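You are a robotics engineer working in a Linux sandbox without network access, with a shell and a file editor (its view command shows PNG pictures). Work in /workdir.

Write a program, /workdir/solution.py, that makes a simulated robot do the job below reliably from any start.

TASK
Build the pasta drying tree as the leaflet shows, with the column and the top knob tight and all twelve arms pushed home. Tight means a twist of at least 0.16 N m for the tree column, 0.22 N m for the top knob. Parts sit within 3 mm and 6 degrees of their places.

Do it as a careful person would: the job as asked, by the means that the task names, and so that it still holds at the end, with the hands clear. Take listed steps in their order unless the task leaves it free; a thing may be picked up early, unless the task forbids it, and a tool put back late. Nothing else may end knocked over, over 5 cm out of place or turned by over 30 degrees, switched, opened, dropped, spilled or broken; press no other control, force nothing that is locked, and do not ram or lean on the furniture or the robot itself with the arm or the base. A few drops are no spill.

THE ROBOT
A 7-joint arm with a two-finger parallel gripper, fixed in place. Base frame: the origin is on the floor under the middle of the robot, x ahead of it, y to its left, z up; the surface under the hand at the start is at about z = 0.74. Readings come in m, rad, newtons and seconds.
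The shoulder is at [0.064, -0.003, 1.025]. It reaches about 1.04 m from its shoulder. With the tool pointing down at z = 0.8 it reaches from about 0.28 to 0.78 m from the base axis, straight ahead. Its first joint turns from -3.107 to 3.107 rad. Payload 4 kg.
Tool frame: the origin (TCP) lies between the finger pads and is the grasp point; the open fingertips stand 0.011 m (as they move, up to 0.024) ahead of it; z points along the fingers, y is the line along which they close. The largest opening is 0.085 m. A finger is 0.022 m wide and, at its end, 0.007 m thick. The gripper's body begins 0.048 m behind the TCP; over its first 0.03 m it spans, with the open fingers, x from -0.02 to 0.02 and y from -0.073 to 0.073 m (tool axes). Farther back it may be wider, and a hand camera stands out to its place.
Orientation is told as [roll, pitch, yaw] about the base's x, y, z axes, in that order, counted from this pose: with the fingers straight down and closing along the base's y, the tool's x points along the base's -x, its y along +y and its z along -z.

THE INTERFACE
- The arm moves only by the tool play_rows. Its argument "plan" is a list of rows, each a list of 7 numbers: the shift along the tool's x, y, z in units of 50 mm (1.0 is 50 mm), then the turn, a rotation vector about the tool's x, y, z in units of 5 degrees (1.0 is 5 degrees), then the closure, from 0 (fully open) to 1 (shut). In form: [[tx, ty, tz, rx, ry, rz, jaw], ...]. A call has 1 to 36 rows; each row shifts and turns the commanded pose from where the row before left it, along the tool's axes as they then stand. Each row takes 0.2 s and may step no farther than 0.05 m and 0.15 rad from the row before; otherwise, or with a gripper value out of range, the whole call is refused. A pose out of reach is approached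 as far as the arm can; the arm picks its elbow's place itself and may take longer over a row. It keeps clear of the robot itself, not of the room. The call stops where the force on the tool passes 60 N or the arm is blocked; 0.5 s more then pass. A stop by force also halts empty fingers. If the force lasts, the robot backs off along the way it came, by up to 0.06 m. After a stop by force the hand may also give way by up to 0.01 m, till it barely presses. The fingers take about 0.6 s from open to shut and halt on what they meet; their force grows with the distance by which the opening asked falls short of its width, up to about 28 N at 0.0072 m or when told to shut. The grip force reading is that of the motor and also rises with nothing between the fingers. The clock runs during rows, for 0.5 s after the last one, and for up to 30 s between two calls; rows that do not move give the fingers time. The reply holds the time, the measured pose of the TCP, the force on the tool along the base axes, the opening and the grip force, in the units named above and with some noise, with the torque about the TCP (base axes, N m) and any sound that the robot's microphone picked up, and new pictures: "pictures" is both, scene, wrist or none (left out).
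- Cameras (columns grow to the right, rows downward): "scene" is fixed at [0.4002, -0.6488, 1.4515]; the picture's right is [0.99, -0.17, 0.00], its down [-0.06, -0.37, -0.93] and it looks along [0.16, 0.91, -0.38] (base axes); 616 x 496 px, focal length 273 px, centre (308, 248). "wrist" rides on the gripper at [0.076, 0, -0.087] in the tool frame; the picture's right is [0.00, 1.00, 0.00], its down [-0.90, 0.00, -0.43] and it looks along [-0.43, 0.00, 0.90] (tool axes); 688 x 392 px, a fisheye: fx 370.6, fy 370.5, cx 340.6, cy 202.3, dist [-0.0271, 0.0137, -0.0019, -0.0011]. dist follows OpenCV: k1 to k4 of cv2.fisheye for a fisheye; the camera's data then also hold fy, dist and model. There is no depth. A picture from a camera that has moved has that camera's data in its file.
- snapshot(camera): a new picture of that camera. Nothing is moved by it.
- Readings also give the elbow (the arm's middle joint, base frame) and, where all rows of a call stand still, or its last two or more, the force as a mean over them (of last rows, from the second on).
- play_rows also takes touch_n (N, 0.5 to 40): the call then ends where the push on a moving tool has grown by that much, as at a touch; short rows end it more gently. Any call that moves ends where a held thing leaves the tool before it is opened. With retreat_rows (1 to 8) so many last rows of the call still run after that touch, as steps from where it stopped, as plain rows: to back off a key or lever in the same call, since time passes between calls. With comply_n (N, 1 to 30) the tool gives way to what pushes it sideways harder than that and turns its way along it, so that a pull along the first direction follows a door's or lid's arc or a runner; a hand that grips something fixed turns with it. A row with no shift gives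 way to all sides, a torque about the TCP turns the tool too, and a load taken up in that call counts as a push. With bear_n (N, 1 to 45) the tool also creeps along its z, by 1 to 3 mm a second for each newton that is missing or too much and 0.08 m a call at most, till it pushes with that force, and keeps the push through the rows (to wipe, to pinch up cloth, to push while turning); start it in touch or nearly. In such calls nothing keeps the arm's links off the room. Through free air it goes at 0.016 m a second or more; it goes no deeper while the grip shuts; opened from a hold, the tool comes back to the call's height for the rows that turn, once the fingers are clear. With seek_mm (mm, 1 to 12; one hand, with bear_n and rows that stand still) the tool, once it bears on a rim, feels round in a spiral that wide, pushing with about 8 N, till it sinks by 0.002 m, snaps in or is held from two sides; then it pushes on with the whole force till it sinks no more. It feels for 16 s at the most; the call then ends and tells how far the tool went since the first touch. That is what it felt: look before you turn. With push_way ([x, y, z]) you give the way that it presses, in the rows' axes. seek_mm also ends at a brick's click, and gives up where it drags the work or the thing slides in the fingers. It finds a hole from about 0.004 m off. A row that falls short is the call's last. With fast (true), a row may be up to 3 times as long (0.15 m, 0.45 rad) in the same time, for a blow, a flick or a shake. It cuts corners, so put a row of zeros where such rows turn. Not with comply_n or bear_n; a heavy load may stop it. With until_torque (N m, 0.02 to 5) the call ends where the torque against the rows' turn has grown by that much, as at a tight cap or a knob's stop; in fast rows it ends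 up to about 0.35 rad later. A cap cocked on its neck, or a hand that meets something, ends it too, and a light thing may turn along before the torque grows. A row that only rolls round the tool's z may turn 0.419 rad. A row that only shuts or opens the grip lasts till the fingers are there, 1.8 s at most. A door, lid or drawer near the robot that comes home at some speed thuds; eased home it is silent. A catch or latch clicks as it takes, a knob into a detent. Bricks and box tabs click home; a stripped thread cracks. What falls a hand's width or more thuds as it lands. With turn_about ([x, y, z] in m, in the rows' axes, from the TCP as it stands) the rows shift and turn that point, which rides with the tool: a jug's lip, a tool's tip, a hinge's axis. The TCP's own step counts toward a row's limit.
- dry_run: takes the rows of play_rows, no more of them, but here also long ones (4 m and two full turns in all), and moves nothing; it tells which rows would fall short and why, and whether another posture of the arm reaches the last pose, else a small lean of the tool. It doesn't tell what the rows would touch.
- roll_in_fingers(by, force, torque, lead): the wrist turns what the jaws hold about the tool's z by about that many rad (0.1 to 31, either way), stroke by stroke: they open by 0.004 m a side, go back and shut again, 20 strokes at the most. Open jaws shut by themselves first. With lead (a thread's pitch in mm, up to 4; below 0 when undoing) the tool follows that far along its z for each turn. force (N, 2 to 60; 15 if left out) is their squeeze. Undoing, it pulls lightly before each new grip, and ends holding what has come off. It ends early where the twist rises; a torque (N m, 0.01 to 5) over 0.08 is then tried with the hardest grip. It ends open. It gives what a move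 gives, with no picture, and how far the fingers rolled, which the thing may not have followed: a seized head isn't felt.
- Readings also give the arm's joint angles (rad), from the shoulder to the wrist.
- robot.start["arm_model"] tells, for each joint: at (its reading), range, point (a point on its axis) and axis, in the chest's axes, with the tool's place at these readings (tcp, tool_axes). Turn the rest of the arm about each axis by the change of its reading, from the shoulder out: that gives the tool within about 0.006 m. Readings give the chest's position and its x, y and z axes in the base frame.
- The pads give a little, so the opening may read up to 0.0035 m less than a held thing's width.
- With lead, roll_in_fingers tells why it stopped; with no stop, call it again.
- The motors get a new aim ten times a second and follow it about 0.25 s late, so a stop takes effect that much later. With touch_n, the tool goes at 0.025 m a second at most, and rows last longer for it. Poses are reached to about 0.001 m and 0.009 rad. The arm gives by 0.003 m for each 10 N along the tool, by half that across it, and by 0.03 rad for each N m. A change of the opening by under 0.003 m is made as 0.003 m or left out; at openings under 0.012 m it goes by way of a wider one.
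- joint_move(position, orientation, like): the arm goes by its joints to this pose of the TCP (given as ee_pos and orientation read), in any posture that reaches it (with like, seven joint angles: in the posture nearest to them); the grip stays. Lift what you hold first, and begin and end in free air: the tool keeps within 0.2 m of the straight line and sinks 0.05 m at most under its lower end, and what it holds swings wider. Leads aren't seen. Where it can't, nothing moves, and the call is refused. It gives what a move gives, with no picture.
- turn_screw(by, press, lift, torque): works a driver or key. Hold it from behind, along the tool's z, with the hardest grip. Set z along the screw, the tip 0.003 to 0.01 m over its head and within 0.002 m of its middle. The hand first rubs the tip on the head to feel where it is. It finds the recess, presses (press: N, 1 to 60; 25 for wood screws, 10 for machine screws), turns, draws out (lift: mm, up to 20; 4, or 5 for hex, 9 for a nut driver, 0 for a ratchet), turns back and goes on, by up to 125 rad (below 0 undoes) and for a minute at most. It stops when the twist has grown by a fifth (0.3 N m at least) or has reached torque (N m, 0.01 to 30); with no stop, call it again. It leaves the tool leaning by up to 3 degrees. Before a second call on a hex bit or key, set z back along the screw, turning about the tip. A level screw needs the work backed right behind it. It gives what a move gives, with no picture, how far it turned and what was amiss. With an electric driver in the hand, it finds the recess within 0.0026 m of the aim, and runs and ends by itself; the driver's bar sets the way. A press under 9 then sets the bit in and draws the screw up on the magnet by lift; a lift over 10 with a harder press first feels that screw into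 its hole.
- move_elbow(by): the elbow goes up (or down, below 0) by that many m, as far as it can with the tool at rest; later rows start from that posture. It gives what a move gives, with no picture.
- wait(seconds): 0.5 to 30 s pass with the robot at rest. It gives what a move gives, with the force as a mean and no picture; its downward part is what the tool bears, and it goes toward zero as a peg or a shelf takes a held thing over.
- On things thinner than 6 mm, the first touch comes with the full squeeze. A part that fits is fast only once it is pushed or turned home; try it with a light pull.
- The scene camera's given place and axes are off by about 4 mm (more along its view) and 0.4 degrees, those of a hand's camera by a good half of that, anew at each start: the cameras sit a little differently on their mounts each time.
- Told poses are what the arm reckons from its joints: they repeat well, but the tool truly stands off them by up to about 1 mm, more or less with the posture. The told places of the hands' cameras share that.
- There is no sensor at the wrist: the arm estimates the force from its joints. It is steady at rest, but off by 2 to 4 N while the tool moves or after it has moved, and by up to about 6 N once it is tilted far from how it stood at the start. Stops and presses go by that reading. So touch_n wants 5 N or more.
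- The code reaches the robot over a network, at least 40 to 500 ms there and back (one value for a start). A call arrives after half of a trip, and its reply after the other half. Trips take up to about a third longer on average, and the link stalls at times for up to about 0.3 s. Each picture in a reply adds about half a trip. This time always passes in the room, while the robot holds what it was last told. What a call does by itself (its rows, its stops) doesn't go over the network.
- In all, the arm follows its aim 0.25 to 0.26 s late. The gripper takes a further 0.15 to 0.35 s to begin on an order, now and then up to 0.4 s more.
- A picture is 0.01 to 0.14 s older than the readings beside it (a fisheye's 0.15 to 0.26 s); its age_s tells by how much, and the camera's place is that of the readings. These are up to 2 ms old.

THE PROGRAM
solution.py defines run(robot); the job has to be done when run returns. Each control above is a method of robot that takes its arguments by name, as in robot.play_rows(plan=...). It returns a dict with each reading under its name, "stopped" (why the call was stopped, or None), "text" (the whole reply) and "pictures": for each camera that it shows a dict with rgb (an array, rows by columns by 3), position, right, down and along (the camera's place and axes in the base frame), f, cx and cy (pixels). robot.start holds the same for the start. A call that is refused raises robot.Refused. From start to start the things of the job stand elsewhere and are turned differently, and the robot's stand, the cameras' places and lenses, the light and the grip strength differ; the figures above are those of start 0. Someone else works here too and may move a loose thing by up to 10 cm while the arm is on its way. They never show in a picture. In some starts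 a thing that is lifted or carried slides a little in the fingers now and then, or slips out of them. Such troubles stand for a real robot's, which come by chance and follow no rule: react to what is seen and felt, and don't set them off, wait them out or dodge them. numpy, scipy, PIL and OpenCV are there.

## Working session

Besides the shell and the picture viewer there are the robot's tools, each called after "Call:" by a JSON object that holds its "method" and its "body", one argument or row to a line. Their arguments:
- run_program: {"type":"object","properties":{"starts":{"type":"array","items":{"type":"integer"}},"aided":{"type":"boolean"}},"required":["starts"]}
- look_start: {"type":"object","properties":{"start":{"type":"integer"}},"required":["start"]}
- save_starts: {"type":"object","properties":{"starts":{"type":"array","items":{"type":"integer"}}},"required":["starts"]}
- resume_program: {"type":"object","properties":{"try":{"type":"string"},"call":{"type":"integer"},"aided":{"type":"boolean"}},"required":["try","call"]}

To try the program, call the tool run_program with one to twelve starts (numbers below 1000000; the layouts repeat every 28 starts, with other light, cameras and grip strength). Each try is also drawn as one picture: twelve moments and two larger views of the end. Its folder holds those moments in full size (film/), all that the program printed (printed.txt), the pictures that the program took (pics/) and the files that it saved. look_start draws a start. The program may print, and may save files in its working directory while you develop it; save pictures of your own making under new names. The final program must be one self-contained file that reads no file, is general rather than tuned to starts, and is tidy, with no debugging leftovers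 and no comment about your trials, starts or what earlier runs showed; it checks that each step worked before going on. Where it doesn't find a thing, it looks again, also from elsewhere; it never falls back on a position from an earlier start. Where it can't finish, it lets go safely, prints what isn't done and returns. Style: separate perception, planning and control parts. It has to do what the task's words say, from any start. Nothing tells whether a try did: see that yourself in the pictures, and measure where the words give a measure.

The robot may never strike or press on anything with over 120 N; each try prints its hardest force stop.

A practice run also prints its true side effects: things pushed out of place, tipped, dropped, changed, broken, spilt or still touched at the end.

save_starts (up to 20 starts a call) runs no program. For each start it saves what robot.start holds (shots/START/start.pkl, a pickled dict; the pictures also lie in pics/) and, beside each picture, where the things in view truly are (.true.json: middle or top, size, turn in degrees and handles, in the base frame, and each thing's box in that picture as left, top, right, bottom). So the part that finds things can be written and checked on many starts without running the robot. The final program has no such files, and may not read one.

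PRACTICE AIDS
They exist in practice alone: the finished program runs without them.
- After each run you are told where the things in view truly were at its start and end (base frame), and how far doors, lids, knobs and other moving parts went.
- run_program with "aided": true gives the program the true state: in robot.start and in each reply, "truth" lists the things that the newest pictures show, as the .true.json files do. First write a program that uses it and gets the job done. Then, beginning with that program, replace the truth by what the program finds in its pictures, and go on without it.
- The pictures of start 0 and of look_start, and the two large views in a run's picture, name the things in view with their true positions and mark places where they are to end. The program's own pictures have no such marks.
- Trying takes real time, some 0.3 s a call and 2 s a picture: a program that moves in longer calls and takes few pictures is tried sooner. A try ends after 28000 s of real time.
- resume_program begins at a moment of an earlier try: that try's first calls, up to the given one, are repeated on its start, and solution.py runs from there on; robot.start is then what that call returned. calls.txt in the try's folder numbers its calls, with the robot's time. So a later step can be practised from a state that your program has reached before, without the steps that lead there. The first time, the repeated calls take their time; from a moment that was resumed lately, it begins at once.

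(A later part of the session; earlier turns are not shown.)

```bash
cd /workdir && wc -l runs/042_start4/trace.txt && grep -v "sighted\|press\|peck" runs/042_start4/trace.txt | cut -c1-220
```

```text
475 runs/042_start4/trace.txt
[0 0s c0] STEP looking over the table
[17 30s c0] stock [('column', 0.94), ('hub', 1.0), ('hub', 1.0), ('hub', 1.0), ('spacer', 0.96), ('spacer', 0.94), ('spacer', 0.86), ('knob', 1.0), ('arm', 0.99), ('arm', 0.99), ('arm', 0.99), ('arm', 0.98), ('arm', 0.98
[29 68s c14] stock [('column', 0.94), ('hub', 1.0), ('hub', 1.0), ('hub', 1.0), ('spacer', 0.92), ('spacer', 0.92), ('spacer', 0.88), ('knob', 0.99), ('arm', 1.0), ('arm', 0.99), ('arm', 0.99), ('arm', 0.98), ('arm', 0.9
[29 68s c14] STEP setting the column on its stud
[29 68s c14] pick column 1.54 lean 0.85 [ 8.8  0.  70.7]
[31 86s c28] refit column 0.94 [-0.6057 -0.349   0.    ] [0.7589 0.1303 0.88  ]
[37 97s c28] held column 0.62 0.90 foot [-0.7 -0.3 -0.2] tip 0.26 30.80
[39 100s c28] rest 0.37 [ 0.6 -0.3  2.1]
[43 105s c28] STEP screwing the column tight
[47 172s c29] rolled 12.01 False [0.5782 0.0476 1.037 ]
[48 229s c29] rolled 12.01 False [0.5782 0.0474 1.0341]
[49 285s c29] rolled 11.62 False [0.5782 0.0477 1.0341]
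[56 304s c29] tighten 0.35 stopped in row 10: the torque grew by the amount asked; the commanded pose is now the measured one [0.81, 0.12, -0.11] [ 0.5 -2.6  0.1]
[60 310s c29] tighten 0.05 stopped in row 3: the torque grew by the amount asked; the commanded pose is now the measured one [0.17, -0.03, -0.03] [0.6 0.3 1.6]
[66 318s c30] tree [-0.2635  0.0705  0.    ] [0.5777 0.0467 0.74  ]
[66 318s c30] STEP fitting the bottom hub
[66 318s c30] pick hub 1.04 lean 0.80 [ 7.9  0.  25.8]
[68 328s c36] refit hub 1.00 [0.1209 0.1255 0.    ] [0.3822 0.0816 0.754 ]
[68 328s c36]    yaw -44.70 0.37 0.30
[74 345s c37] held hub 0.26 0.95 foot [ 0.  -0.7  0. ] tip 0.80 55.90
[77 355s c37] rest 0.03 [-0.5 -1.4  0.5]
[81 361s c37]    yaw 1.29 0.51 81.29
[81 361s c37] STEP fitting the bottom spacer
[81 361s c37] pick spacer 1.33 lean 0.80 [10.7  0.  28.5]
[84 373s c38] refit spacer 0.92 [-0.4191  0.7319  0.    ] [ 0.5721 -0.1145  0.75  ]
[90 385s c38] held spacer 0.90 0.92 foot [-0.1  0.2 -0. ] tip -0.06 27.60
[93 395s c38] rest 0.26 [ 0.3 -1.8  1.8]
[97 400s c38] STEP fitting the middle hub
[97 400s c38] pick hub 1.19 lean 0.80 [ 7.9  0.  25.8]
[101 413s c39] refit hub 1.00 [0.0273 0.2039 0.    ] [0.3925 0.2297 0.754 ]
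[101 413s c39]    yaw -30.16 0.32 74.84
[107 426s c39] held hub 0.75 1.00 foot [-0.4  0.7 -0.3] tip -0.01 55.90
[111 437s c40] tree [ 0.0052 -0.3658  0.    ] [0.5777 0.0474 0.74  ]
[111 437s c40]    yaw -0.47 0.43 80.82
[115 450s c40] rest 0.14 [-0.5 -2.4  0.3]
[119 456s c40]    yaw -28.04 0.00 83.25
[119 456s c40] STEP fitting the middle spacer
[119 456s c40] pick spacer 1.50 lean 0.65 [ 9.   0.  29.7]
[121 462s c40] refit spacer 0.92 [0.0084 0.1411 0.    ] [ 0.4356 -0.0584  0.75  ]
[127 475s c41] held spacer 0.99 1.00 foot [-0.1  0.5 -0.1] tip 0.17 28.10
[130 483s c41] rest 0.26 [ 2.2 -1.9 -0.3]
[134 488s c41] STEP fitting the top hub
[134 488s c41] pick hub 1.52 lean 0.65 [ 6.7  0.  26.6]
[136 494s c42] refit hub 1.00 [-0.4297 -0.0985  0.    ] [0.4989 0.435  0.754 ]
[136 494s c42]    yaw -34.29 0.35 70.71
[140 502s c42]    ! play_rows stopped in row 6: the held thing left the tool
[140 502s c42] TROUBLE the hub has left the fingers
[162 539s c44] tree [ 0.1849 -0.0232  0.    ] [0.5779 0.0474 0.74  ]
[162 539s c44]    yaw 0.41 0.39 81.23
[162 539s c44]    yaw -0.86 0.42 20.43
[162 539s c44] stock [('hub', 1.0), ('spacer', 0.89), ('knob', 1.0), ('arm', 1.0), ('arm', 1.0), ('arm', 1.0), ('arm', 0.99), ('arm', 0.86), ('arm', 0.82), ('arm', 0.81), ('arm', 0.77), ('arm', 0.77), ('arm', 0.76), ('ar
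[162 539s c44] pick hub 1.52 lean 0.65 [ 6.7  0.  26.6]
[164 556s c57] refit hub 1.00 [0.1387 0.1049 0.    ] [0.5322 0.4369 0.754 ]
[164 556s c57]    yaw 38.10 0.34 68.10
[170 571s c57] held hub 0.17 0.60 foot [ 1.9 -0.   1.3] tip -0.47 55.70
[203 615s c57] rest 2.10 [-0.3  1.2 -1. ]
[207 620s c57]    yaw -2.52 0.47 47.91
[207 620s c57] STEP fitting the top spacer
[207 620s c57] pick spacer 1.52 lean 0.65 [ 9.   0.  29.7]
[209 626s c58] refit spacer 0.89 [-0.1878  0.0428  0.    ] [ 0.4682 -0.511   0.75  ]
[215 641s c59] held spacer 1.00 1.00 foot [-0.1 -0.2 -0.1] tip -0.01 27.60
[218 646s c59] rest -0.13 [ 0.3 -1.2  1.1]
[222 652s c59] STEP staggering the hubs
[226 657s c59] tree [-0.2146  0.0343  0.    ] [0.578  0.0467 0.74  ]
[226 657s c59]    yaw 3.92 0.45 85.15
[226 657s c59]    yaw 7.94 0.47 28.37
[226 657s c59]    yaw 0.59 0.53 48.50
[237 678s c60] tree [-0.2028 -0.4801  0.    ] [0.5778 0.0462 0.74  ]
[237 678s c60]    yaw 0.13 0.46 85.28
[237 678s c60]    yaw -0.75 0.48 24.40
[237 678s c60]    yaw -2.94 0.54 45.56
[248 699s c60] tree [0.3044 0.1534 0.    ] [0.5781 0.0464 0.74  ]
[248 699s c60]    yaw -0.03 0.45 85.25
[248 699s c60]    yaw 0.09 0.46 24.49
[248 699s c60]    yaw -0.21 0.53 55.07
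[248 699s c60] STEP setting the knob on the rod
[248 699s c60] pick knob 1.47 lean 0.25 [ 3.8  0.  32.8]
[250 705s c61] refit knob 1.00 [-0.4273  0.1093  0.    ] [ 0.3675 -0.0434  0.7595]
[256 718s c62] held knob 0.50 0.68 foot [-0.8 -0.5 -0.5] tip -0.05 34.00
[260 724s c62] tree [-0.3814 -0.5617  0.    ] [0.5778 0.0458 0.74  ]
[260 724s c62]    yaw -0.15 0.49 85.10
[260 724s c62]    yaw -0.12 0.44 24.37
[260 724s c62]    yaw -28.04 0.00 27.03
[263 730s c63] rest 0.21 [-0.6 -2.   0.4]
[267 735s c63] STEP screwing the knob tight
[271 790s c63] rolled 12.01 False [0.5783 0.0472 1.0645]
[272 853s c63] rolled 12.01 False [0.5789 0.0477 1.0624]
[273 919s c63] rolled 12.01 False [0.5788 0.0478 1.0593]
[274 938s c63]    ! roll_in_fingers stopped: the twist at the wrist rose to the torque asked for
[274 938s c63] rolled 1.85 True [0.5787 0.0475 1.0585]
[281 950s c63] tighten 0.28 stopped in row 8: the torque grew by the amount asked; the commanded pose is now the measured one [0.59, -0.05, 0.09] [-0.2 -1.6 -0.1]
[285 958s c63] tighten 0.55 stopped in row 15: the torque grew by the amount asked; the commanded pose is now the measured one [0.46, -0.13, -0.19] [-0.5 -1.4 -0.6]
[289 964s c63] tighten 0.02 stopped in row 3: the torque grew by the amount asked; the commanded pose is now the measured one [0.59, -0.01, -0.1] [-0.2 -1.8 -1. ]
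[293 976s c63] tighten 0.61 stopped in row 17: the torque grew by the amount asked; the commanded pose is now the measured one [0.28, -0.48, 0.03] [-2.1  0.  -0.8]
[297 982s c63] tighten 0.09 stopped in row 4: the torque grew by the amount asked; the commanded pose is now the measured one [0.29, 0.1, -0.14] [-0.3 -0.2  0.4]
[301 988s c63] tighten 0.10 stopped in row 5: the torque grew by the amount asked; the commanded pose is now the measured one [0.44, 0.01, 0.05] [-0.2 -1.1 -2.1]
[307 998s c63] tree [-0.3817 -0.0673  0.    ] [0.5776 0.0462 0.74  ]
[307 998s c63]    yaw -2.97 0.44 82.13
[307 998s c63]    yaw -3.70 0.47 20.67
[307 998s c63]    yaw -4.46 0.47 50.61
[307 998s c63] STEP fitting arm 1 of the bottom hub
[307 998s c63] pick arm 1.26 lean 1.27 [22.2  0.  87.2]
[312 1009s c64] refit arm 0.99 [-1.4  0.9 -1.5] [ 0.6926 -0.165   0.746 ]
[318 1020s c64] held arm 0.77 0.99 foot [ 0.7  0.4 -0.6] tip -0.12 12.00
[318 1020s c64]    hole 0.56 0.95 0.50 0.80
[320 1024s c65] probe [0. 0. 0.]
[330 1039s c65]    hanging 0.56 0.36 3.53 -0.56
[330 1039s c65] STEP fitting arm 2 of the bottom hub
[330 1039s c65] pick arm 1.23 lean 1.27 [22.2  0.  87.2]
[336 1056s c66] refit arm 0.79 [-2.5 -0.4  1.4] [0.7258 0.2442 0.762 ]
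[342 1070s c67] held arm 0.56 0.96 foot [ 0.7 -0.7  1.8] tip 1.06 11.50
[342 1070s c67]    hole 0.56 0.94 0.00 1.60
[344 1074s c67] probe [0. 0. 0.]
[354 1089s c67]    hanging 0.86 -0.64 3.48 0.65
[354 1089s c67] STEP fitting arm 3 of the bottom hub
[354 1089s c67] pick arm 1.35 lean 1.12 [17.8  0.  90.7]
[359 1097s c68] refit arm 0.80 [-1.6  0.4 -0.2] [0.7327 0.3333 0.762 ]
[365 1109s c68] held arm 0.94 1.00 foot [-0.7 -0.4 -0.1] tip -0.14 11.50
[365 1109s c68]    hole 0.57 0.94 -2.00 1.60
[367 1113s c68] probe [0. 0. 0.]
[377 1129s c68]    hanging 0.73 0.67 3.71 -0.05
[377 1129s c68] STEP fitting arm 4 of the bottom hub
[377 1129s c68] pick arm 1.57 lean 1.37 [17.2  0.  84.9]
[381 1141s c69] refit arm 0.79 [-3.8  1.   3.9] [ 0.6375 -0.2973  0.762 ]
[387 1154s c69] held arm 0.43 0.97 foot [ 0.2  0.6 -0.2] tip -0.07 12.00
[387 1154s c69]    hole 0.48 0.79 0.00 0.80
[389 1158s c69] probe [0. 0. 0.]
[396 1168s c69]    hanging 0.98 0.49 3.51 1.61
[396 1168s c69] STEP fitting arm 1 of the middle hub
[396 1168s c69] pick arm 1.55 lean 1.37 [21.7  0.  84.9]
[400 1178s c70] refit arm 1.00 [ 0.3132 -0.3727 -0.5347] [0.3569 0.4067 0.746 ]
[406 1189s c70] held arm 0.87 0.85 foot [ 0.6 -0.1 -0.2] tip -0.17 12.00
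[406 1189s c70]    hole 0.56 0.16 1.00 0.40
[410 1195s c71] tree [-0.2184 -0.0285  0.    ] [0.5774 0.0458 0.74  ]
[410 1195s c71]    yaw -28.04 0.00 52.50
[410 1195s c71]    yaw -39.89 0.00 70.78
[410 1195s c71]    yaw -1.57 0.17 49.04
[412 1199s c71] probe [0. 0. 0.]
[419 1209s c71]    hanging 0.73 -0.41 3.44 0.46
[419 1209s c71] STEP fitting arm 2 of the middle hub
[419 1209s c71] pick arm 1.53 lean 1.37 [21.7  0.  84.9]
[424 1224s c73] refit arm 1.00 [-0.4284  1.2473 -1.2114] [ 0.3588 -0.3109  0.746 ]
[430 1235s c73] held arm 0.26 0.93 foot [-0.7  0.7 -1.6] tip -0.66 12.00
[430 1235s c73]    hole 0.56 0.16 0.00 0.80
[434 1241s c73] tree [-0.1651 -0.2518  0.    ] [0.5773 0.0456 0.74  ]
[434 1241s c73]    yaw -28.04 0.00 52.50
[434 1241s c73]    yaw 33.44 0.01 54.12
[434 1241s c73]    yaw 1.56 0.25 50.59
[436 1246s c73] probe [0. 0. 0.]
[446 1262s c73]    hanging 0.66 -1.45 3.45 0.11
[446 1262s c73] STEP fitting arm 3 of the middle hub
[446 1262s c73] pick arm 1.52 lean 1.37 [21.7  0.  84.9]
[451 1275s c74] refit arm 1.00 [ 0.7  2.3 -2.6] [0.4872 0.5416 0.746 ]
[458 1294s c75] held arm 0.55 0.89 foot [ 0.8 -0.2 -0.7] tip -0.26 12.00
[458 1294s c75]    hole 0.59 0.16 0.00 0.80
[462 1301s c75] tree [ 0.0447 -0.6781  0.    ] [0.5774 0.045  0.74  ]
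[462 1301s c75]    yaw -28.04 0.00 52.50
[462 1301s c75]    yaw -3.43 0.06 17.24
[462 1301s c75]    yaw -2.56 0.22 48.03
[464 1307s c76] probe [0. 0. 0.]
[471 1317s c76]    hanging 0.93 -0.36 3.58 0.83
[471 1317s c76] STEP fitting arm 4 of the middle hub
[471 1317s c76] pick arm 1.19 lean 1.37 [17.2  0.  84.9]
[476 1326s c77] refit arm 0.75 [-2.   0.5  0. ] [ 0.6514 -0.3371  0.762 ]
[482 1339s c77] held arm 0.19 0.70 foot [-0.7  1.  -0.5] tip -0.38 11.50
[482 1339s c77]    hole 0.04 0.00 -12.00 -4.00
[486 1348s c77] tree [0.9145 0.3641 0.    ] [0.5783 0.0459 0.74  ]
[486 1348s c77]    yaw -28.04 0.00 52.50
[486 1348s c77]    yaw -28.04 0.00 82.64
[486 1348s c77]    yaw -4.86 0.05 43.17
[488 1354s c78] probe [0. 0. 0.]
[495 1364s c78]    hanging 0.93 -1.61 3.48 -0.57
[495 1364s c78] STEP fitting arm 1 of the top hub
[495 1364s c78] pick arm 1.38 lean 1.37 [17.2  0.  84.9]
[499 1373s c79] refit arm 0.61 [ 3.9  5.1 -7.5] [0.6689 0.5465 0.7492]
[499 1373s c79] TROUBLE there is no room for the fingers at the arm
[499 1373s c79] pick arm 1.41 lean 1.27 [17.7  0.  87.2]
[505 1389s c80] refit arm 0.79 [-1.1578 -1.0679 -0.0759] [0.6896 0.3889 0.762 ]
[511 1400s c80] held arm 0.78 0.85 foot [-0.7 -0.7 -0.5] tip -0.41 11.50
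[511 1400s c80]    hole 0.45 0.06 3.50 1.60
[515 1406s c81] tree [-0.0297 -0.5972  0.    ] [0.5781 0.0452 0.74  ]
[515 1406s c81]    yaw -28.04 0.00 52.50
[515 1406s c81]    yaw -28.04 0.00 82.64
[515 1406s c81]    yaw -2.41 0.07 45.62
[517 1410s c81] probe [0. 0. 0.]
[520 1415s c81] probe [-0.  -0.  -1.8]
[523 1419s c81] probe [0.  0.  1.8]
[526 1423s c81] probe [1.2 1.3 0. ]
[529 1428s c81] probe [-1.2 -1.3  0. ]
[539 1443s c81]    hanging 0.65 0.11 3.60 0.76
[539 1443s c81] STEP fitting arm 2 of the top hub
[539 1443s c81] pick arm 1.29 lean 1.27 [17.7  0.  87.2]
[544 1455s c82] refit arm 0.73 [-4.7 -0.4 -0.1] [ 0.6406 -0.408   0.7622]
[550 1469s c83] held arm 0.73 0.86 foot [0.5 0.  0.5] tip 0.12 12.00
[550 1469s c83]    hole 0.54 0.06 4.00 0.80
[554 1475s c83] tree [-0.4368  0.4211  0.    ] [0.5774 0.046  0.74  ]
[554 1475s c83]    yaw -28.04 0.00 52.50
[554 1475s c83]    yaw -28.04 0.00 82.64
[554 1475s c83]    yaw 18.06 0.01 66.09
[556 1480s c83] probe [0. 0. 0.]
[563 1490s c83]    hanging 0.63 0.04 3.55 0.86
[563 1490s c83] STEP fitting arm 3 of the top hub
[563 1490s c83] pick arm 0.85 lean 1.12 [ 22.3   0.  120.7]
[567 1500s c85] refit arm 0.55 [ 0.115   0.2645 -0.4105] [0.669  0.5468 0.7487]
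[573 1514s c85] held arm 0.75 0.87 foot [ 1.3  0.8 -1. ] tip -0.28 12.00
[573 1514s c85]    hole 0.52 0.21 1.00 0.80
[577 1519s c85] tree [0.4676 0.2075 0.    ] [0.5779 0.0461 0.74  ]
[577 1519s c85]    yaw 35.43 0.01 25.97
[577 1519s c85]    yaw -28.04 0.00 82.64
[577 1519s c85]    yaw -28.04 0.00 19.99
[579 1525s c86] probe [0. 0. 0.]
[583 1531s c86] probe [ 0.   0.  -1.8]
[587 1537s c86] probe [0.  0.  1.8]
[590 1541s c86] probe [-1.2 -1.3  0. ]
[594 1547s c86] probe [1.2 1.3 0. ]
[597 1552s c86] probe [-1.2 -1.3 -1.8]
[601 1558s c86] probe [ 1.2  1.3 -1.8]
[604 1562s c86] probe [-1.2 -1.3  1.8]
[614 1578s c86]    hanging 0.82 -0.69 3.33 1.17
[614 1578s c86] STEP fitting arm 4 of the top hub
[614 1578s c86] pick arm -1.01 lean 2.17 [21.9  0.  66.2]
[618 1586s c86] refit arm 1.00 [-3.5  1.7  2.2] [ 0.6349 -0.4876  0.746 ]
[623 1597s c87]    ! play_rows heard: thud | stopped in row 12: the held thing left the tool
[623 1597s c87] TROUBLE the arm has left the fingers
[643 1638s c88] tree [-1.1 -1.8  0. ] [0.5767 0.0443 0.74  ]
[643 1638s c88]    yaw -36.16 0.01 44.38
[643 1638s c88]    yaw 29.32 0.00 49.99
[643 1638s c88]    yaw 0.82 0.29 48.85
[643 1638s c88] stock []
[643 1638s c88] TROUBLE no arm is seen where it can be picked up
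[665 1678s c94] tree [-0.3586  0.6218  0.    ] [0.5764 0.0449 0.74  ]
[665 1678s c94]    yaw -31.80 0.00 48.74
[665 1678s c94]    yaw -28.04 0.00 82.64
[665 1678s c94]    yaw 33.00 0.00 81.85
[665 1678s c94] stock []
[665 1678s c94] TROUBLE no arm is seen where it can be picked up
[686 1723s c103] tree [0.3186 0.1026 0.    ] [0.5767 0.045  0.74  ]
[686 1723s c103]    yaw 34.62 0.00 25.15
[686 1723s c103]    yaw -28.04 0.00 82.64
[686 1723s c103]    yaw 34.11 0.01 82.96
[686 1723s c103] stock []
[686 1723s c103] TROUBLE no arm is seen where it can be picked up
[706 1763s c109] tree [-0.0908 -0.6886  0.    ] [0.5766 0.0444 0.74  ]
[706 1763s c109]    yaw 34.26 0.00 24.80
[706 1763s c109]    yaw -28.04 0.00 82.64
[706 1763s c109]    yaw 32.18 0.00 81.03
[706 1763s c109] stock []
[706 1763s c109] TROUBLE no arm is seen where it can be picked up
[726 1805s c116] tree [0.0562 0.376  0.    ] [0.5767 0.0447 0.74  ]
[726 1805s c116]    yaw 33.31 0.01 23.84
[726 1805s c116]    yaw -28.04 0.00 82.64
[726 1805s c116]    yaw -43.50 0.01 5.35
[726 1805s c116] stock []
[726 1805s c116] TROUBLE no arm is seen where it can be picked up
[746 1844s c122] tree [-0.2413 -0.342   0.    ] [0.5764 0.0444 0.74  ]
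[746 1844s c122]    yaw -33.80 0.00 46.73
[746 1844s c122]    yaw -28.04 0.00 82.64
[746 1844s c122]    yaw 35.00 0.00 83.85
[746 1844s c122] stock []
[746 1844s c122] TROUBLE no arm is seen where it can be picked up
```

```bash
cd /workdir && grep -v "sighted\|press\|peck\|   yaw" runs/042_start5/trace.txt | cut -c1-200 | sed -n '1,400p'
```

```text
[0 0s c0] STEP looking over the table
[17 32s c0] stock [('column', 0.86), ('hub', 1.0), ('hub', 1.0), ('hub', 1.0), ('spacer', 0.96), ('spacer', 0.94), ('spacer', 0.94), ('knob', 1.0), ('arm', 1.0), ('arm', 0.99), ('arm', 0.99), ('arm', 
[29 72s c14] stock [('column', 0.93), ('hub', 1.0), ('hub', 1.0), ('hub', 1.0), ('spacer', 0.95), ('spacer', 0.93), ('spacer', 0.91), ('knob', 1.0), ('arm', 1.0), ('arm', 1.0), ('arm', 0.99), ('arm', 
[29 72s c14] STEP setting the column on its stud
[29 72s c14] pick column 1.54 lean 0.85 [ 8.8  0.  70.7]
[31 91s c26] refit column 0.93 [0.2693 0.071  0.    ] [0.5856 0.1385 0.88  ]
[37 103s c26] held column 0.45 0.87 foot [-1.7 -0.  -0.4] tip 0.23 30.80
[39 107s c26] rest 1.33 [ 2.6  0.6 -0.4]
[43 112s c26] STEP screwing the column tight
[47 173s c27] rolled 12.01 False [0.4464 0.0659 1.0373]
[49 232s c27] rolled 12.01 False [0.4462 0.065  1.0361]
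[50 293s c27] rolled 10.42 False [0.4459 0.0654 1.0356]
[57 310s c28] tighten 0.10 stopped in row 4: the torque grew by the amount asked; the commanded pose is now the measured one [0.42, 0.7, -0.07] [ 2.   0.4 -0.6]
[61 316s c28] tighten 0.10 stopped in row 4: the torque grew by the amount asked; the commanded pose is now the measured one [0.21, 0.39, -0.02] [3.1 0.6 0.2]
[67 327s c28] tree [-0.1281  0.1834  0.    ] [0.4455 0.065  0.74  ]
[67 327s c28] STEP fitting the bottom hub
[67 327s c28] pick hub 0.96 lean 0.80 [ 7.9  0.  25.8]
[70 341s c34] refit hub 1.00 [-0.077  -0.3225  0.    ] [0.4236 0.2547 0.754 ]
[76 355s c34] held hub 0.32 0.95 foot [-0.6 -0.  -0.4] tip 1.06 57.00
[85 374s c34] rest 0.53 [ 2.2  0.8 -0.1]
[89 380s c34] STEP fitting the bottom spacer
[89 380s c34] pick spacer 1.34 lean 0.80 [10.7  0.  28.5]
[91 385s c35] refit spacer 0.93 [0.3143 0.1714 0.    ] [0.6314 0.0038 0.75  ]
[97 398s c35] held spacer 0.27 0.90 foot [-1.   0.1 -0.6] tip -0.09 27.60
[100 408s c35] rest 0.98 [2.7 0.9 2.9]
[104 414s c35] STEP fitting the middle hub
[104 414s c35] pick hub 1.25 lean 0.80 [ 7.9  0.  25.8]
[109 426s c36] refit hub 1.00 [ 0.8873 -0.2458  0.    ] [0.4063 0.3841 0.754 ]
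[115 440s c36] held hub 0.18 1.00 foot [-1.1 -0.1 -0.9] tip -0.01 56.00
[119 452s c37] tree [-0.3075  1.0417  0.    ] [0.4455 0.0657 0.74  ]
[123 467s c37] rest 0.10 [1.5 0.1 1.5]
[127 472s c37] STEP fitting the middle spacer
[127 472s c37] pick spacer 1.51 lean 0.65 [ 9.   0.  29.7]
[129 478s c37] refit spacer 0.91 [ 0.2601 -0.0139  0.    ] [ 0.6145 -0.077   0.75  ]
[135 493s c38] held spacer 0.09 0.70 foot [-1.  -0.3 -0.7] tip -0.09 27.30
[138 501s c38] rest 0.89 [ 2.8 -0.5  2.4]
[142 506s c38] STEP fitting the top hub
[142 506s c38] pick hub 1.52 lean 0.65 [ 6.7  0.  26.6]
[144 512s c38] refit hub 1.00 [ 0.0349 -0.1453  0.    ] [0.3495 0.6058 0.754 ]
[150 526s c38] held hub 0.08 0.42 foot [-2.8  0.6 -2. ] tip -0.87 57.00
[153 534s c39] rest 3.09 [2.9 0.6 1.9]
[157 540s c39] STEP fitting the top spacer
[157 540s c39] pick spacer 1.52 lean 0.65 [ 9.   0.  29.7]
[160 548s c39] refit spacer 0.95 [ 0.0292 -0.4177  0.    ] [ 0.3621 -0.2761  0.75  ]
[166 562s c40] held spacer 0.79 0.74 foot [-0.4  0.2 -0.2] tip 0.04 28.00
[175 576s c40] rest -0.58 [4.7 1.  0.4]
[179 582s c40] STEP staggering the hubs
[183 589s c40] tree [-0.2759  1.2931  0.    ] [0.4449 0.0653 0.74  ]
[183 589s c40] STEP setting the knob on the rod
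[183 589s c40] pick knob 1.60 lean 0.00 [-0.   0.  32.4]
[185 595s c40] refit knob 1.00 [-0.3976  0.0085  0.    ] [ 0.3187 -0.3846  0.7595]
[191 609s c41] held knob 0.63 0.71 foot [-0.5  0.6 -0.4] tip 0.00 32.90
[195 618s c42] tree [-0.2799  0.6891  0.    ] [0.4446 0.066  0.74  ]
[198 625s c42] rest 0.16 [1.6 0.5 0.4]
[202 631s c42] STEP screwing the knob tight
[206 697s c42] rolled 12.01 False [0.4463 0.0657 1.0658]
[207 748s c42] rolled 12.01 False [0.4467 0.065  1.0631]
[208 809s c42] rolled 12.01 False [0.4463 0.0652 1.0615]
[209 835s c42]    ! roll_in_fingers stopped: the twist at the wrist rose to the torque asked for
[209 835s c42] rolled 1.83 True [0.4463 0.0654 1.0608]
[216 847s c42] tighten 0.05 stopped in row 3: the torque grew by the amount asked; the commanded pose is now the measured one [-0.04, 0.2, -0.13] [2.2 0.5 0.2]
[220 855s c42] tighten 0.52 stopped in row 14: the torque grew by the amount asked; the commanded pose is now the measured one [-0.22, 0.31, 0.12] [ 2.1  1.3 -0.2]
[224 861s c42] tighten 0.02 stopped in row 2: the torque grew by the amount asked; the commanded pose is now the measured one [-0.07, 0.15, -0.21] [0.5 0.8 1. ]
[228 868s c42] tighten 0.11 stopped in row 4: the torque grew by the amount asked; the commanded pose is now the measured one [0.0, -0.02, -0.02] [ 0.8  1.2 -0.2]
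[234 879s c42] tree [ 0.2946 -0.1465  0.    ] [0.4448 0.0657 0.74  ]
[234 879s c42] STEP fitting arm 1 of the bottom hub
[234 879s c42] pick arm 1.54 lean 1.37 [21.7  0.  84.9]
[238 890s c44] refit arm 1.00 [-0.3836  0.7617 -0.1747] [ 0.3916 -0.065   0.746 ]
[244 901s c44] held arm 0.26 1.00 foot [-0.   0.9 -0.3] tip -0.16 11.50
[244 901s c44]    hole 0.54 0.94 0.00 1.60
[246 905s c44] probe [0. 0. 0.]
[249 910s c44] probe [ 0.   0.  -1.8]
[256 921s c44]    hanging 0.60 -0.33 3.63 0.01
[256 921s c44] STEP fitting arm 2 of the bottom hub
[256 921s c44] pick arm 1.25 lean 1.27 [ 17.7   0.  102.2]
[261 933s c45] refit arm 0.85 [0.5558 0.3404 1.1125] [ 0.4382 -0.1884  0.7606]
[267 944s c46] held arm 0.25 0.93 foot [0.3 0.3 0.4] tip 0.17 11.90
[267 944s c46]    hole 0.51 0.94 -0.50 2.40
[269 949s c46] probe [0. 0. 0.]
[279 966s c46]    hanging 0.52 -0.36 3.62 0.26
[279 966s c46] STEP fitting arm 3 of the bottom hub
[279 966s c46] pick arm 1.55 lean 1.37 [21.7  0.  84.9]
[283 973s c47] refit arm 1.00 [-0.1  1.4 -0.3] [ 0.6922 -0.072   0.746 ]
[289 988s c47] held arm 0.25 0.89 foot [-2.1  0.2 -2.2] tip -1.12 11.90
[289 988s c47]    hole 0.53 0.93 0.50 1.20
[291 993s c48] probe [0. 0. 0.]
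[298 1004s c48]    hanging 0.72 1.23 3.48 0.84
[298 1004s c48] STEP fitting arm 4 of the bottom hub
[298 1004s c48] pick arm 1.53 lean 1.37 [21.7  0.  84.9]
[302 1014s c48] refit arm 1.00 [-0.6845  0.1964 -0.0318] [0.7172 0.1987 0.746 ]
[308 1032s c50] held arm 0.25 0.57 foot [1.7 0.9 5.2] tip 3.72 11.90
[308 1032s c50] TROUBLE the arm has shifted in the fingers
[314 1049s c51] pick arm 1.55 lean 1.37 [21.7  0.  84.9]
[318 1057s c52] refit arm 0.98 [ 4.8 -0.6  0. ] [ 0.7007 -0.0029  0.746 ]
[318 1057s c52] TROUBLE there is no room for the fingers at the arm
[338 1098s c55] tree [-0.4971  1.0588  0.    ] [0.4445 0.0665 0.74  ]
[338 1098s c55] stock [('arm', 1.0), ('arm', 0.99), ('arm', 0.99), ('arm', 0.98), ('arm', 0.98), ('arm', 0.97), ('arm', 0.94), ('arm', 0.73), ('arm', 0.67)]
[338 1098s c55] pick arm 1.59 lean 1.37 [17.2  0.  84.9]
[343 1114s c63] refit arm 1.00 [ 1.8  2.5 -6.6] [ 0.7005 -0.0014  0.746 ]
[343 1114s c63] TROUBLE there is no room for the fingers at the arm
[343 1114s c63] pick arm 1.36 lean 1.37 [21.7  0.  84.9]
[347 1121s c63] refit arm 1.00 [0.1106 0.1648 0.    ] [ 0.7006 -0.0013  0.746 ]
[354 1140s c65] held arm 0.25 0.52 foot [4.5 0.8 9.9] tip 6.97 11.50
[354 1140s c65] TROUBLE the arm has shifted in the fingers
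[374 1182s c66] tree [ 0.5386 -0.0123  0.    ] [0.4451 0.0665 0.74  ]
[374 1182s c66] stock [('arm', 1.0), ('arm', 0.99), ('arm', 0.98), ('arm', 0.96), ('arm', 0.95), ('arm', 0.95), ('arm', 0.8), ('arm', 0.62)]
[380 1200s c72] pick arm 1.22 lean 1.12 [22.3  0.  90.7]
[384 1211s c73] refit arm 1.00 [ 0.1098 -1.1496 -1.0776] [0.4924 0.2612 0.746 ]
[390 1225s c73] held arm 0.25 0.25 foot [ 0.4 -0.3 -0.2] tip -0.05 11.50
[390 1225s c73] TROUBLE the arm has shifted in the fingers
[396 1241s c75] pick arm 1.59 lean 1.37 [17.2  0.  84.9]
[400 1252s c75] refit arm 0.86 [ 0.3  0.5 -1.9] [0.5752 0.3961 0.762 ]
[406 1264s c76] held arm 0.98 1.00 foot [ 0.   0.4 -0.3] tip -0.20 11.50
[406 1264s c76]    hole 0.58 0.95 -0.50 0.80
[408 1268s c76] probe [0. 0. 0.]
[415 1279s c76]    hanging 0.92 -0.11 3.49 0.29
[415 1279s c76] STEP fitting arm 1 of the middle hub
[415 1279s c76] pick arm 1.55 lean 1.37 [21.7  0.  84.9]
[419 1290s c78] refit arm 1.00 [-0.6097  0.1053  0.    ] [ 0.6964 -0.1822  0.746 ]
[419 1290s c78] TROUBLE there is no room for the fingers at the arm
[419 1290s c78] pick arm 1.55 lean 1.37 [21.7  0.  84.9]
[423 1298s c79] refit arm 1.00 [0.0446 0.053  0.    ] [ 0.6964 -0.1821  0.746 ]
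[429 1311s c80] held arm 0.73 0.74 foot [0.5 0.1 0.1] tip 0.07 11.50
[429 1311s c80]    hole 0.60 0.16 -1.00 1.20
[433 1317s c80] tree [ 0.1054 -0.6099  0.    ] [0.4447 0.0651 0.74  ]
[435 1322s c80] probe [0. 0. 0.]
[442 1333s c80]    hanging 0.71 -0.15 3.52 0.17
[442 1333s c80] STEP fitting arm 2 of the middle hub
[442 1333s c80] pick arm 1.55 lean 1.37 [21.7  0.  84.9]
[446 1344s c82] refit arm 1.00 [-0.6563 -0.3522  0.524 ] [ 0.5012 -0.4329  0.746 ]
[452 1357s c82] held arm 0.54 0.95 foot [-1.1  0.5 -2.1] tip -0.85 11.90
[452 1357s c82]    hole 0.57 0.16 0.00 1.20
[456 1365s c83] tree [-0.0585 -0.4945  0.    ] [0.4445 0.065  0.74  ]
[458 1372s c83] probe [0. 0. 0.]
[468 1389s c83]    hanging 0.70 -0.47 3.42 -0.13
[468 1389s c83] STEP fitting arm 3 of the middle hub
[468 1389s c83] pick arm 1.54 lean 1.37 [21.7  0.  84.9]
[473 1401s c84] refit arm 1.00 [-0.5  1.5 -0.8] [ 0.6067 -0.2722  0.746 ]
[479 1413s c85] held arm 0.27 0.87 foot [-1.2  1.1 -2.6] tip -1.21 11.90
[479 1413s c85]    hole 0.57 0.16 1.00 2.00
[483 1419s c85] tree [0.1414 0.4176 0.    ] [0.4449 0.0657 0.74  ]
[485 1423s c85] probe [0. 0. 0.]
[495 1439s c85]    hanging 0.73 -1.24 3.46 0.06
[495 1439s c85] STEP fitting arm 4 of the middle hub
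[495 1439s c85] pick arm 1.52 lean 1.37 [21.7  0.  84.9]
[501 1456s c86] refit arm 1.00 [ 0.4  1.5 -3.2] [0.5837 0.5378 0.746 ]
[508 1477s c87] held arm 0.61 0.90 foot [-0.6  0.8 -1.2] tip -0.35 11.50
[508 1477s c87]    hole 0.57 0.16 -0.50 1.20
[512 1485s c88] tree [-0.0393  0.395   0.    ] [0.4448 0.0665 0.74  ]
[514 1492s c88] probe [0. 0. 0.]
[524 1509s c88]    hanging 0.90 -0.81 3.56 0.20
[524 1509s c88] STEP fitting arm 1 of the top hub
[524 1509s c88] pick arm 1.54 lean 1.37 [21.7  0.  84.9]
[528 1522s c91] refit arm 1.00 [-1.   1.5 -3.6] [0.4098 0.4827 0.746 ]
[534 1535s c91] held arm 0.10 0.89 foot [ 0.2  1.6 -3.2] tip -1.38 11.90
[534 1535s c91] TROUBLE the arm has shifted in the fingers
[540 1548s c92] pick arm 1.55 lean 1.37 [21.7  0.  84.9]
[544 1554s c93] refit arm 1.00 [ 2.6 -0.9  0. ] [ 0.6992 -0.1232  0.746 ]
[544 1554s c93] TROUBLE there is no room for the fingers at the arm
[564 1593s c94] tree [-0.375  -1.1928  0.    ] [0.4444 0.0653 0.74  ]
[564 1593s c94] stock [('arm', 0.97), ('arm', 0.96), ('arm', 0.91), ('arm', 0.8)]
[564 1593s c94] pick arm 1.02 lean 0.97 [ 17.4   0.  108.8]
[568 1606s c101] TROUBLE the arm is no longer where it was seen
[588 1646s c103] tree [-0.0491  0.5329  0.    ] [0.4444 0.0658 0.74  ]
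[588 1646s c103] stock [('arm', 0.99), ('arm', 0.97), ('arm', 0.85), ('arm', 0.55)]
[588 1646s c103] pick arm 1.54 lean 1.37 [21.7  0.  84.9]
[592 1658s c109] refit arm 1.00 [-0.3  1.6 -2.4] [ 0.6991 -0.123   0.746 ]
[598 1670s c109] held arm 0.48 0.93 foot [-1.3  1.3 -2.8] tip -1.26 11.90
[598 1670s c109]    hole 0.55 0.45 -1.50 1.20
[600 1674s c109] probe [0. 0. 0.]
[610 1690s c109]    hanging 0.80 -0.60 3.48 -0.29
[610 1690s c109] STEP fitting arm 2 of the top hub
[610 1690s c109] pick arm 1.57 lean 1.37 [17.2  0.  84.9]
[615 1705s c111] refit arm 0.56 [-2.2  0.3  0.1] [0.6521 0.3554 0.7589]
[621 1717s c111] held arm 0.85 0.87 foot [-0.5 -0.1  0. ] tip -0.05 11.50
[621 1717s c111]    hole 0.59 0.26 0.50 1.20
[625 1725s c111] tree [-0.1297 -0.8823  0.    ] [0.4441 0.0651 0.74  ]
[627 1730s c112] probe [0. 0. 0.]
[630 1734s c112] probe [-0.  -0.  -1.8]
[633 1739s c112] probe [0.  0.  1.8]
[643 1756s c112]    hanging 0.84 -0.07 3.51 -0.47
[643 1756s c112] STEP fitting arm 3 of the top hub
[643 1756s c112] pick arm 1.55 lean 1.37 [21.7  0.  84.9]
[647 1767s c113] refit arm 0.99 [ 0.2 -0.3 -2.6] [ 0.6704 -0.3328  0.746 ]
[653 1781s c114] held arm 0.70 0.73 foot [-0.2  0.5 -0. ] tip -0.01 11.50
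[653 1781s c114]    hole 0.58 0.16 -0.50 0.80
[657 1787s c114] tree [-0.0991  0.0347  0.    ] [0.4441 0.0653 0.74  ]
[659 1793s c115] probe [0. 0. 0.]
[666 1804s c115]    hanging 0.87 -0.53 3.55 -0.23
[666 1804s c115] STEP fitting arm 4 of the top hub
[666 1804s c115] TROUBLE no arm is seen where it can be picked up
[689 1846s c117] tree [0.4497 0.5148 0.    ] [0.4446 0.0658 0.74  ]
[689 1846s c117] stock [('arm', 0.65)]
[689 1846s c117] TROUBLE no arm is seen where it can be picked up
[709 1894s c127] tree [-0.025  0.026  0.   ] [0.4446 0.0658 0.74  ]
[709 1894s c127] stock [('arm', 0.54)]
[709 1894s c127] TROUBLE no arm is seen where it can be picked up
[729 1937s c135] tree [ 0.1795 -0.0026  0.    ] [0.4447 0.0658 0.74  ]
[729 1937s c135] stock [('arm', 0.73)]
[729 1937s c135] pick arm 1.39 lean 1.27 [ 22.2   0.  102.2]
[733 1954s c143] TROUBLE the arm is no longer where it was seen
[753 1992s c145] tree [-0.2817  0.0929  0.    ] [0.4445 0.0659 0.74  ]
[753 1992s c145] stock [('arm', 0.58)]
[753 1992s c145] TROUBLE no arm is seen where it can be picked up
[773 2036s c153] tree [-0.0627  0.0638  0.    ] [0.4444 0.066  0.74  ]
[773 2036s c153] stock [('arm', 0.61)]
[773 2036s c153] TROUBLE no arm is seen where it can be picked up
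[793 2082s c161] tree [ 0.2118 -0.1925  0.    ] [0.4446 0.0658 0.74  ]
[793 2082s c161] stock [('arm', 0.64)]
[793 2082s c161] TROUBLE no arm is seen where it can be picked up
```

```bash
cd /workdir && cat tmp/rundbg.py; cat tmp/ed.py; cat tmp/t_hand.py
```

```text
import sys; sys.path.insert(0,'/workdir/tmp')
import pickle, io, glob
import lib
from lib import *
from dbg import canvas, dots, draw, crop, mont
np.set_printoptions(precision=4,suppress=True,linewidth=200)
class _U(pickle.Unpickler):
    def persistent_load(s,pid): return getattr(lib,pid[1])
def thaw(b): return None if b is None else _U(io.BytesIO(b)).load()
def stream(f):
    out=[]
    try:
        with open(f,'rb') as h:
            while True: out.append(pickle.load(h))
    except (EOFError,FileNotFoundError): pass
    return out
class Run:
    def __init__(s,name):
        s.dir=sorted(glob.glob(f'/workdir/runs/{name}*'))[0]
        s.calls={c['i']:c for c in stream(s.dir+'/calls.pkl')}
        s.states=stream(s.dir+'/states.pkl')
        s.pics=[i for i,c in s.calls.items() if c['pic']]
        s.files=dict(zip(s.pics,sorted(glob.glob(s.dir+'/pics/*_wrist.png'),key=lambda f:int(f.split('/')[-1].split('_')[0]))[1:]))
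    def pose(s,i):
        r=s.calls[i]['r']; return Pose(np.array(r['ee_pos']),Rotation.from_euler('xyz',r['orientation']).as_matrix()@TOOL_DOWN)
    def state(s,i):
        c=s.calls.get(i)
        if c and c.get('state'): return thaw(c['state'])
        return thaw([b for k,_,b in s.states if k<=i][-1])
    def picture(s,i):
        p=dict(s.calls[i]['pic']); p['rgb']=cv2.imread(s.files[i])[...,::-1].copy(); return p
    def view(s,i,camera=None):
        return View(camera or s.state(i)['camera'],s.picture(i),s.calls[i]['r']['width'])
    def truth(s,i,name=''):
        return [t for t in s.calls[i]['r'].get('truth',[]) if name in t['name']]
    def arm(s,i):
        st=s.state(i); a=Arm.__new__(Arm); a.kin=st['kin']; a.closure=st['closure']; a.read(s.calls[i]['r']); a.aim=a.pose; return a
def sub(path, old, new, count=1):
    path='/workdir/src/'+path if '/' not in path else path
    s=open(path).read(); assert old in s, (path, old); open(path,'w').write(s.replace(old,new,count))
def between(path, a, b, new):
    path='/workdir/src/'+path if '/' not in path else path
    s=open(path).read(); i=s.index(a); j=s.index(b,i) if b else len(s); open(path,'w').write(s[:i]+new+s[j:])
import sys,time; sys.path.insert(0,'/workdir/tmp')
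from rundbg import *
lib.trace=lambda *a:None
for name in sys.argv[1:]:
    r=Run(name); print(name)
    for i in r.pics:
        st=r.state(i)
        if not st or not st['held']: continue
        h=st['held']; tool=r.pose(i); part=h.part(tool); v=r.view(i); t0=time.time()
        f=seen_in_hand(part,tool,v); dt=time.time()-t0
        lat=tool.R[:,1]; on=np.cross(lat,UP); on*=np.sign(on@tool.R[:,0]); B=np.array([on,lat,UP])
        ts=[t for t in r.truth(i) if h.kind.name in t['name'].split()[-1] and np.linalg.norm(t['centre']-part.middle)<.02]
        d=B@(np.array(ts[0]['centre'])-part.middle)*1e3 if ts else None
        print(i,f'{h.kind.name:7s} sup {support(part,[v]):.2f} {f.support:.2f} mid',(B@(f.middle-part.middle)*1e3).round(1),'tip',(B@(f.pose.p-part.pose.p)*1e3).round(1),'pitch %.1f'%np.degrees(turn_vector(f.pose.R@part.pose.R.T)@lat),'true',None if d is None else (d.round(1),ts[0]['tilt']),'%.2fs'%dt)
```

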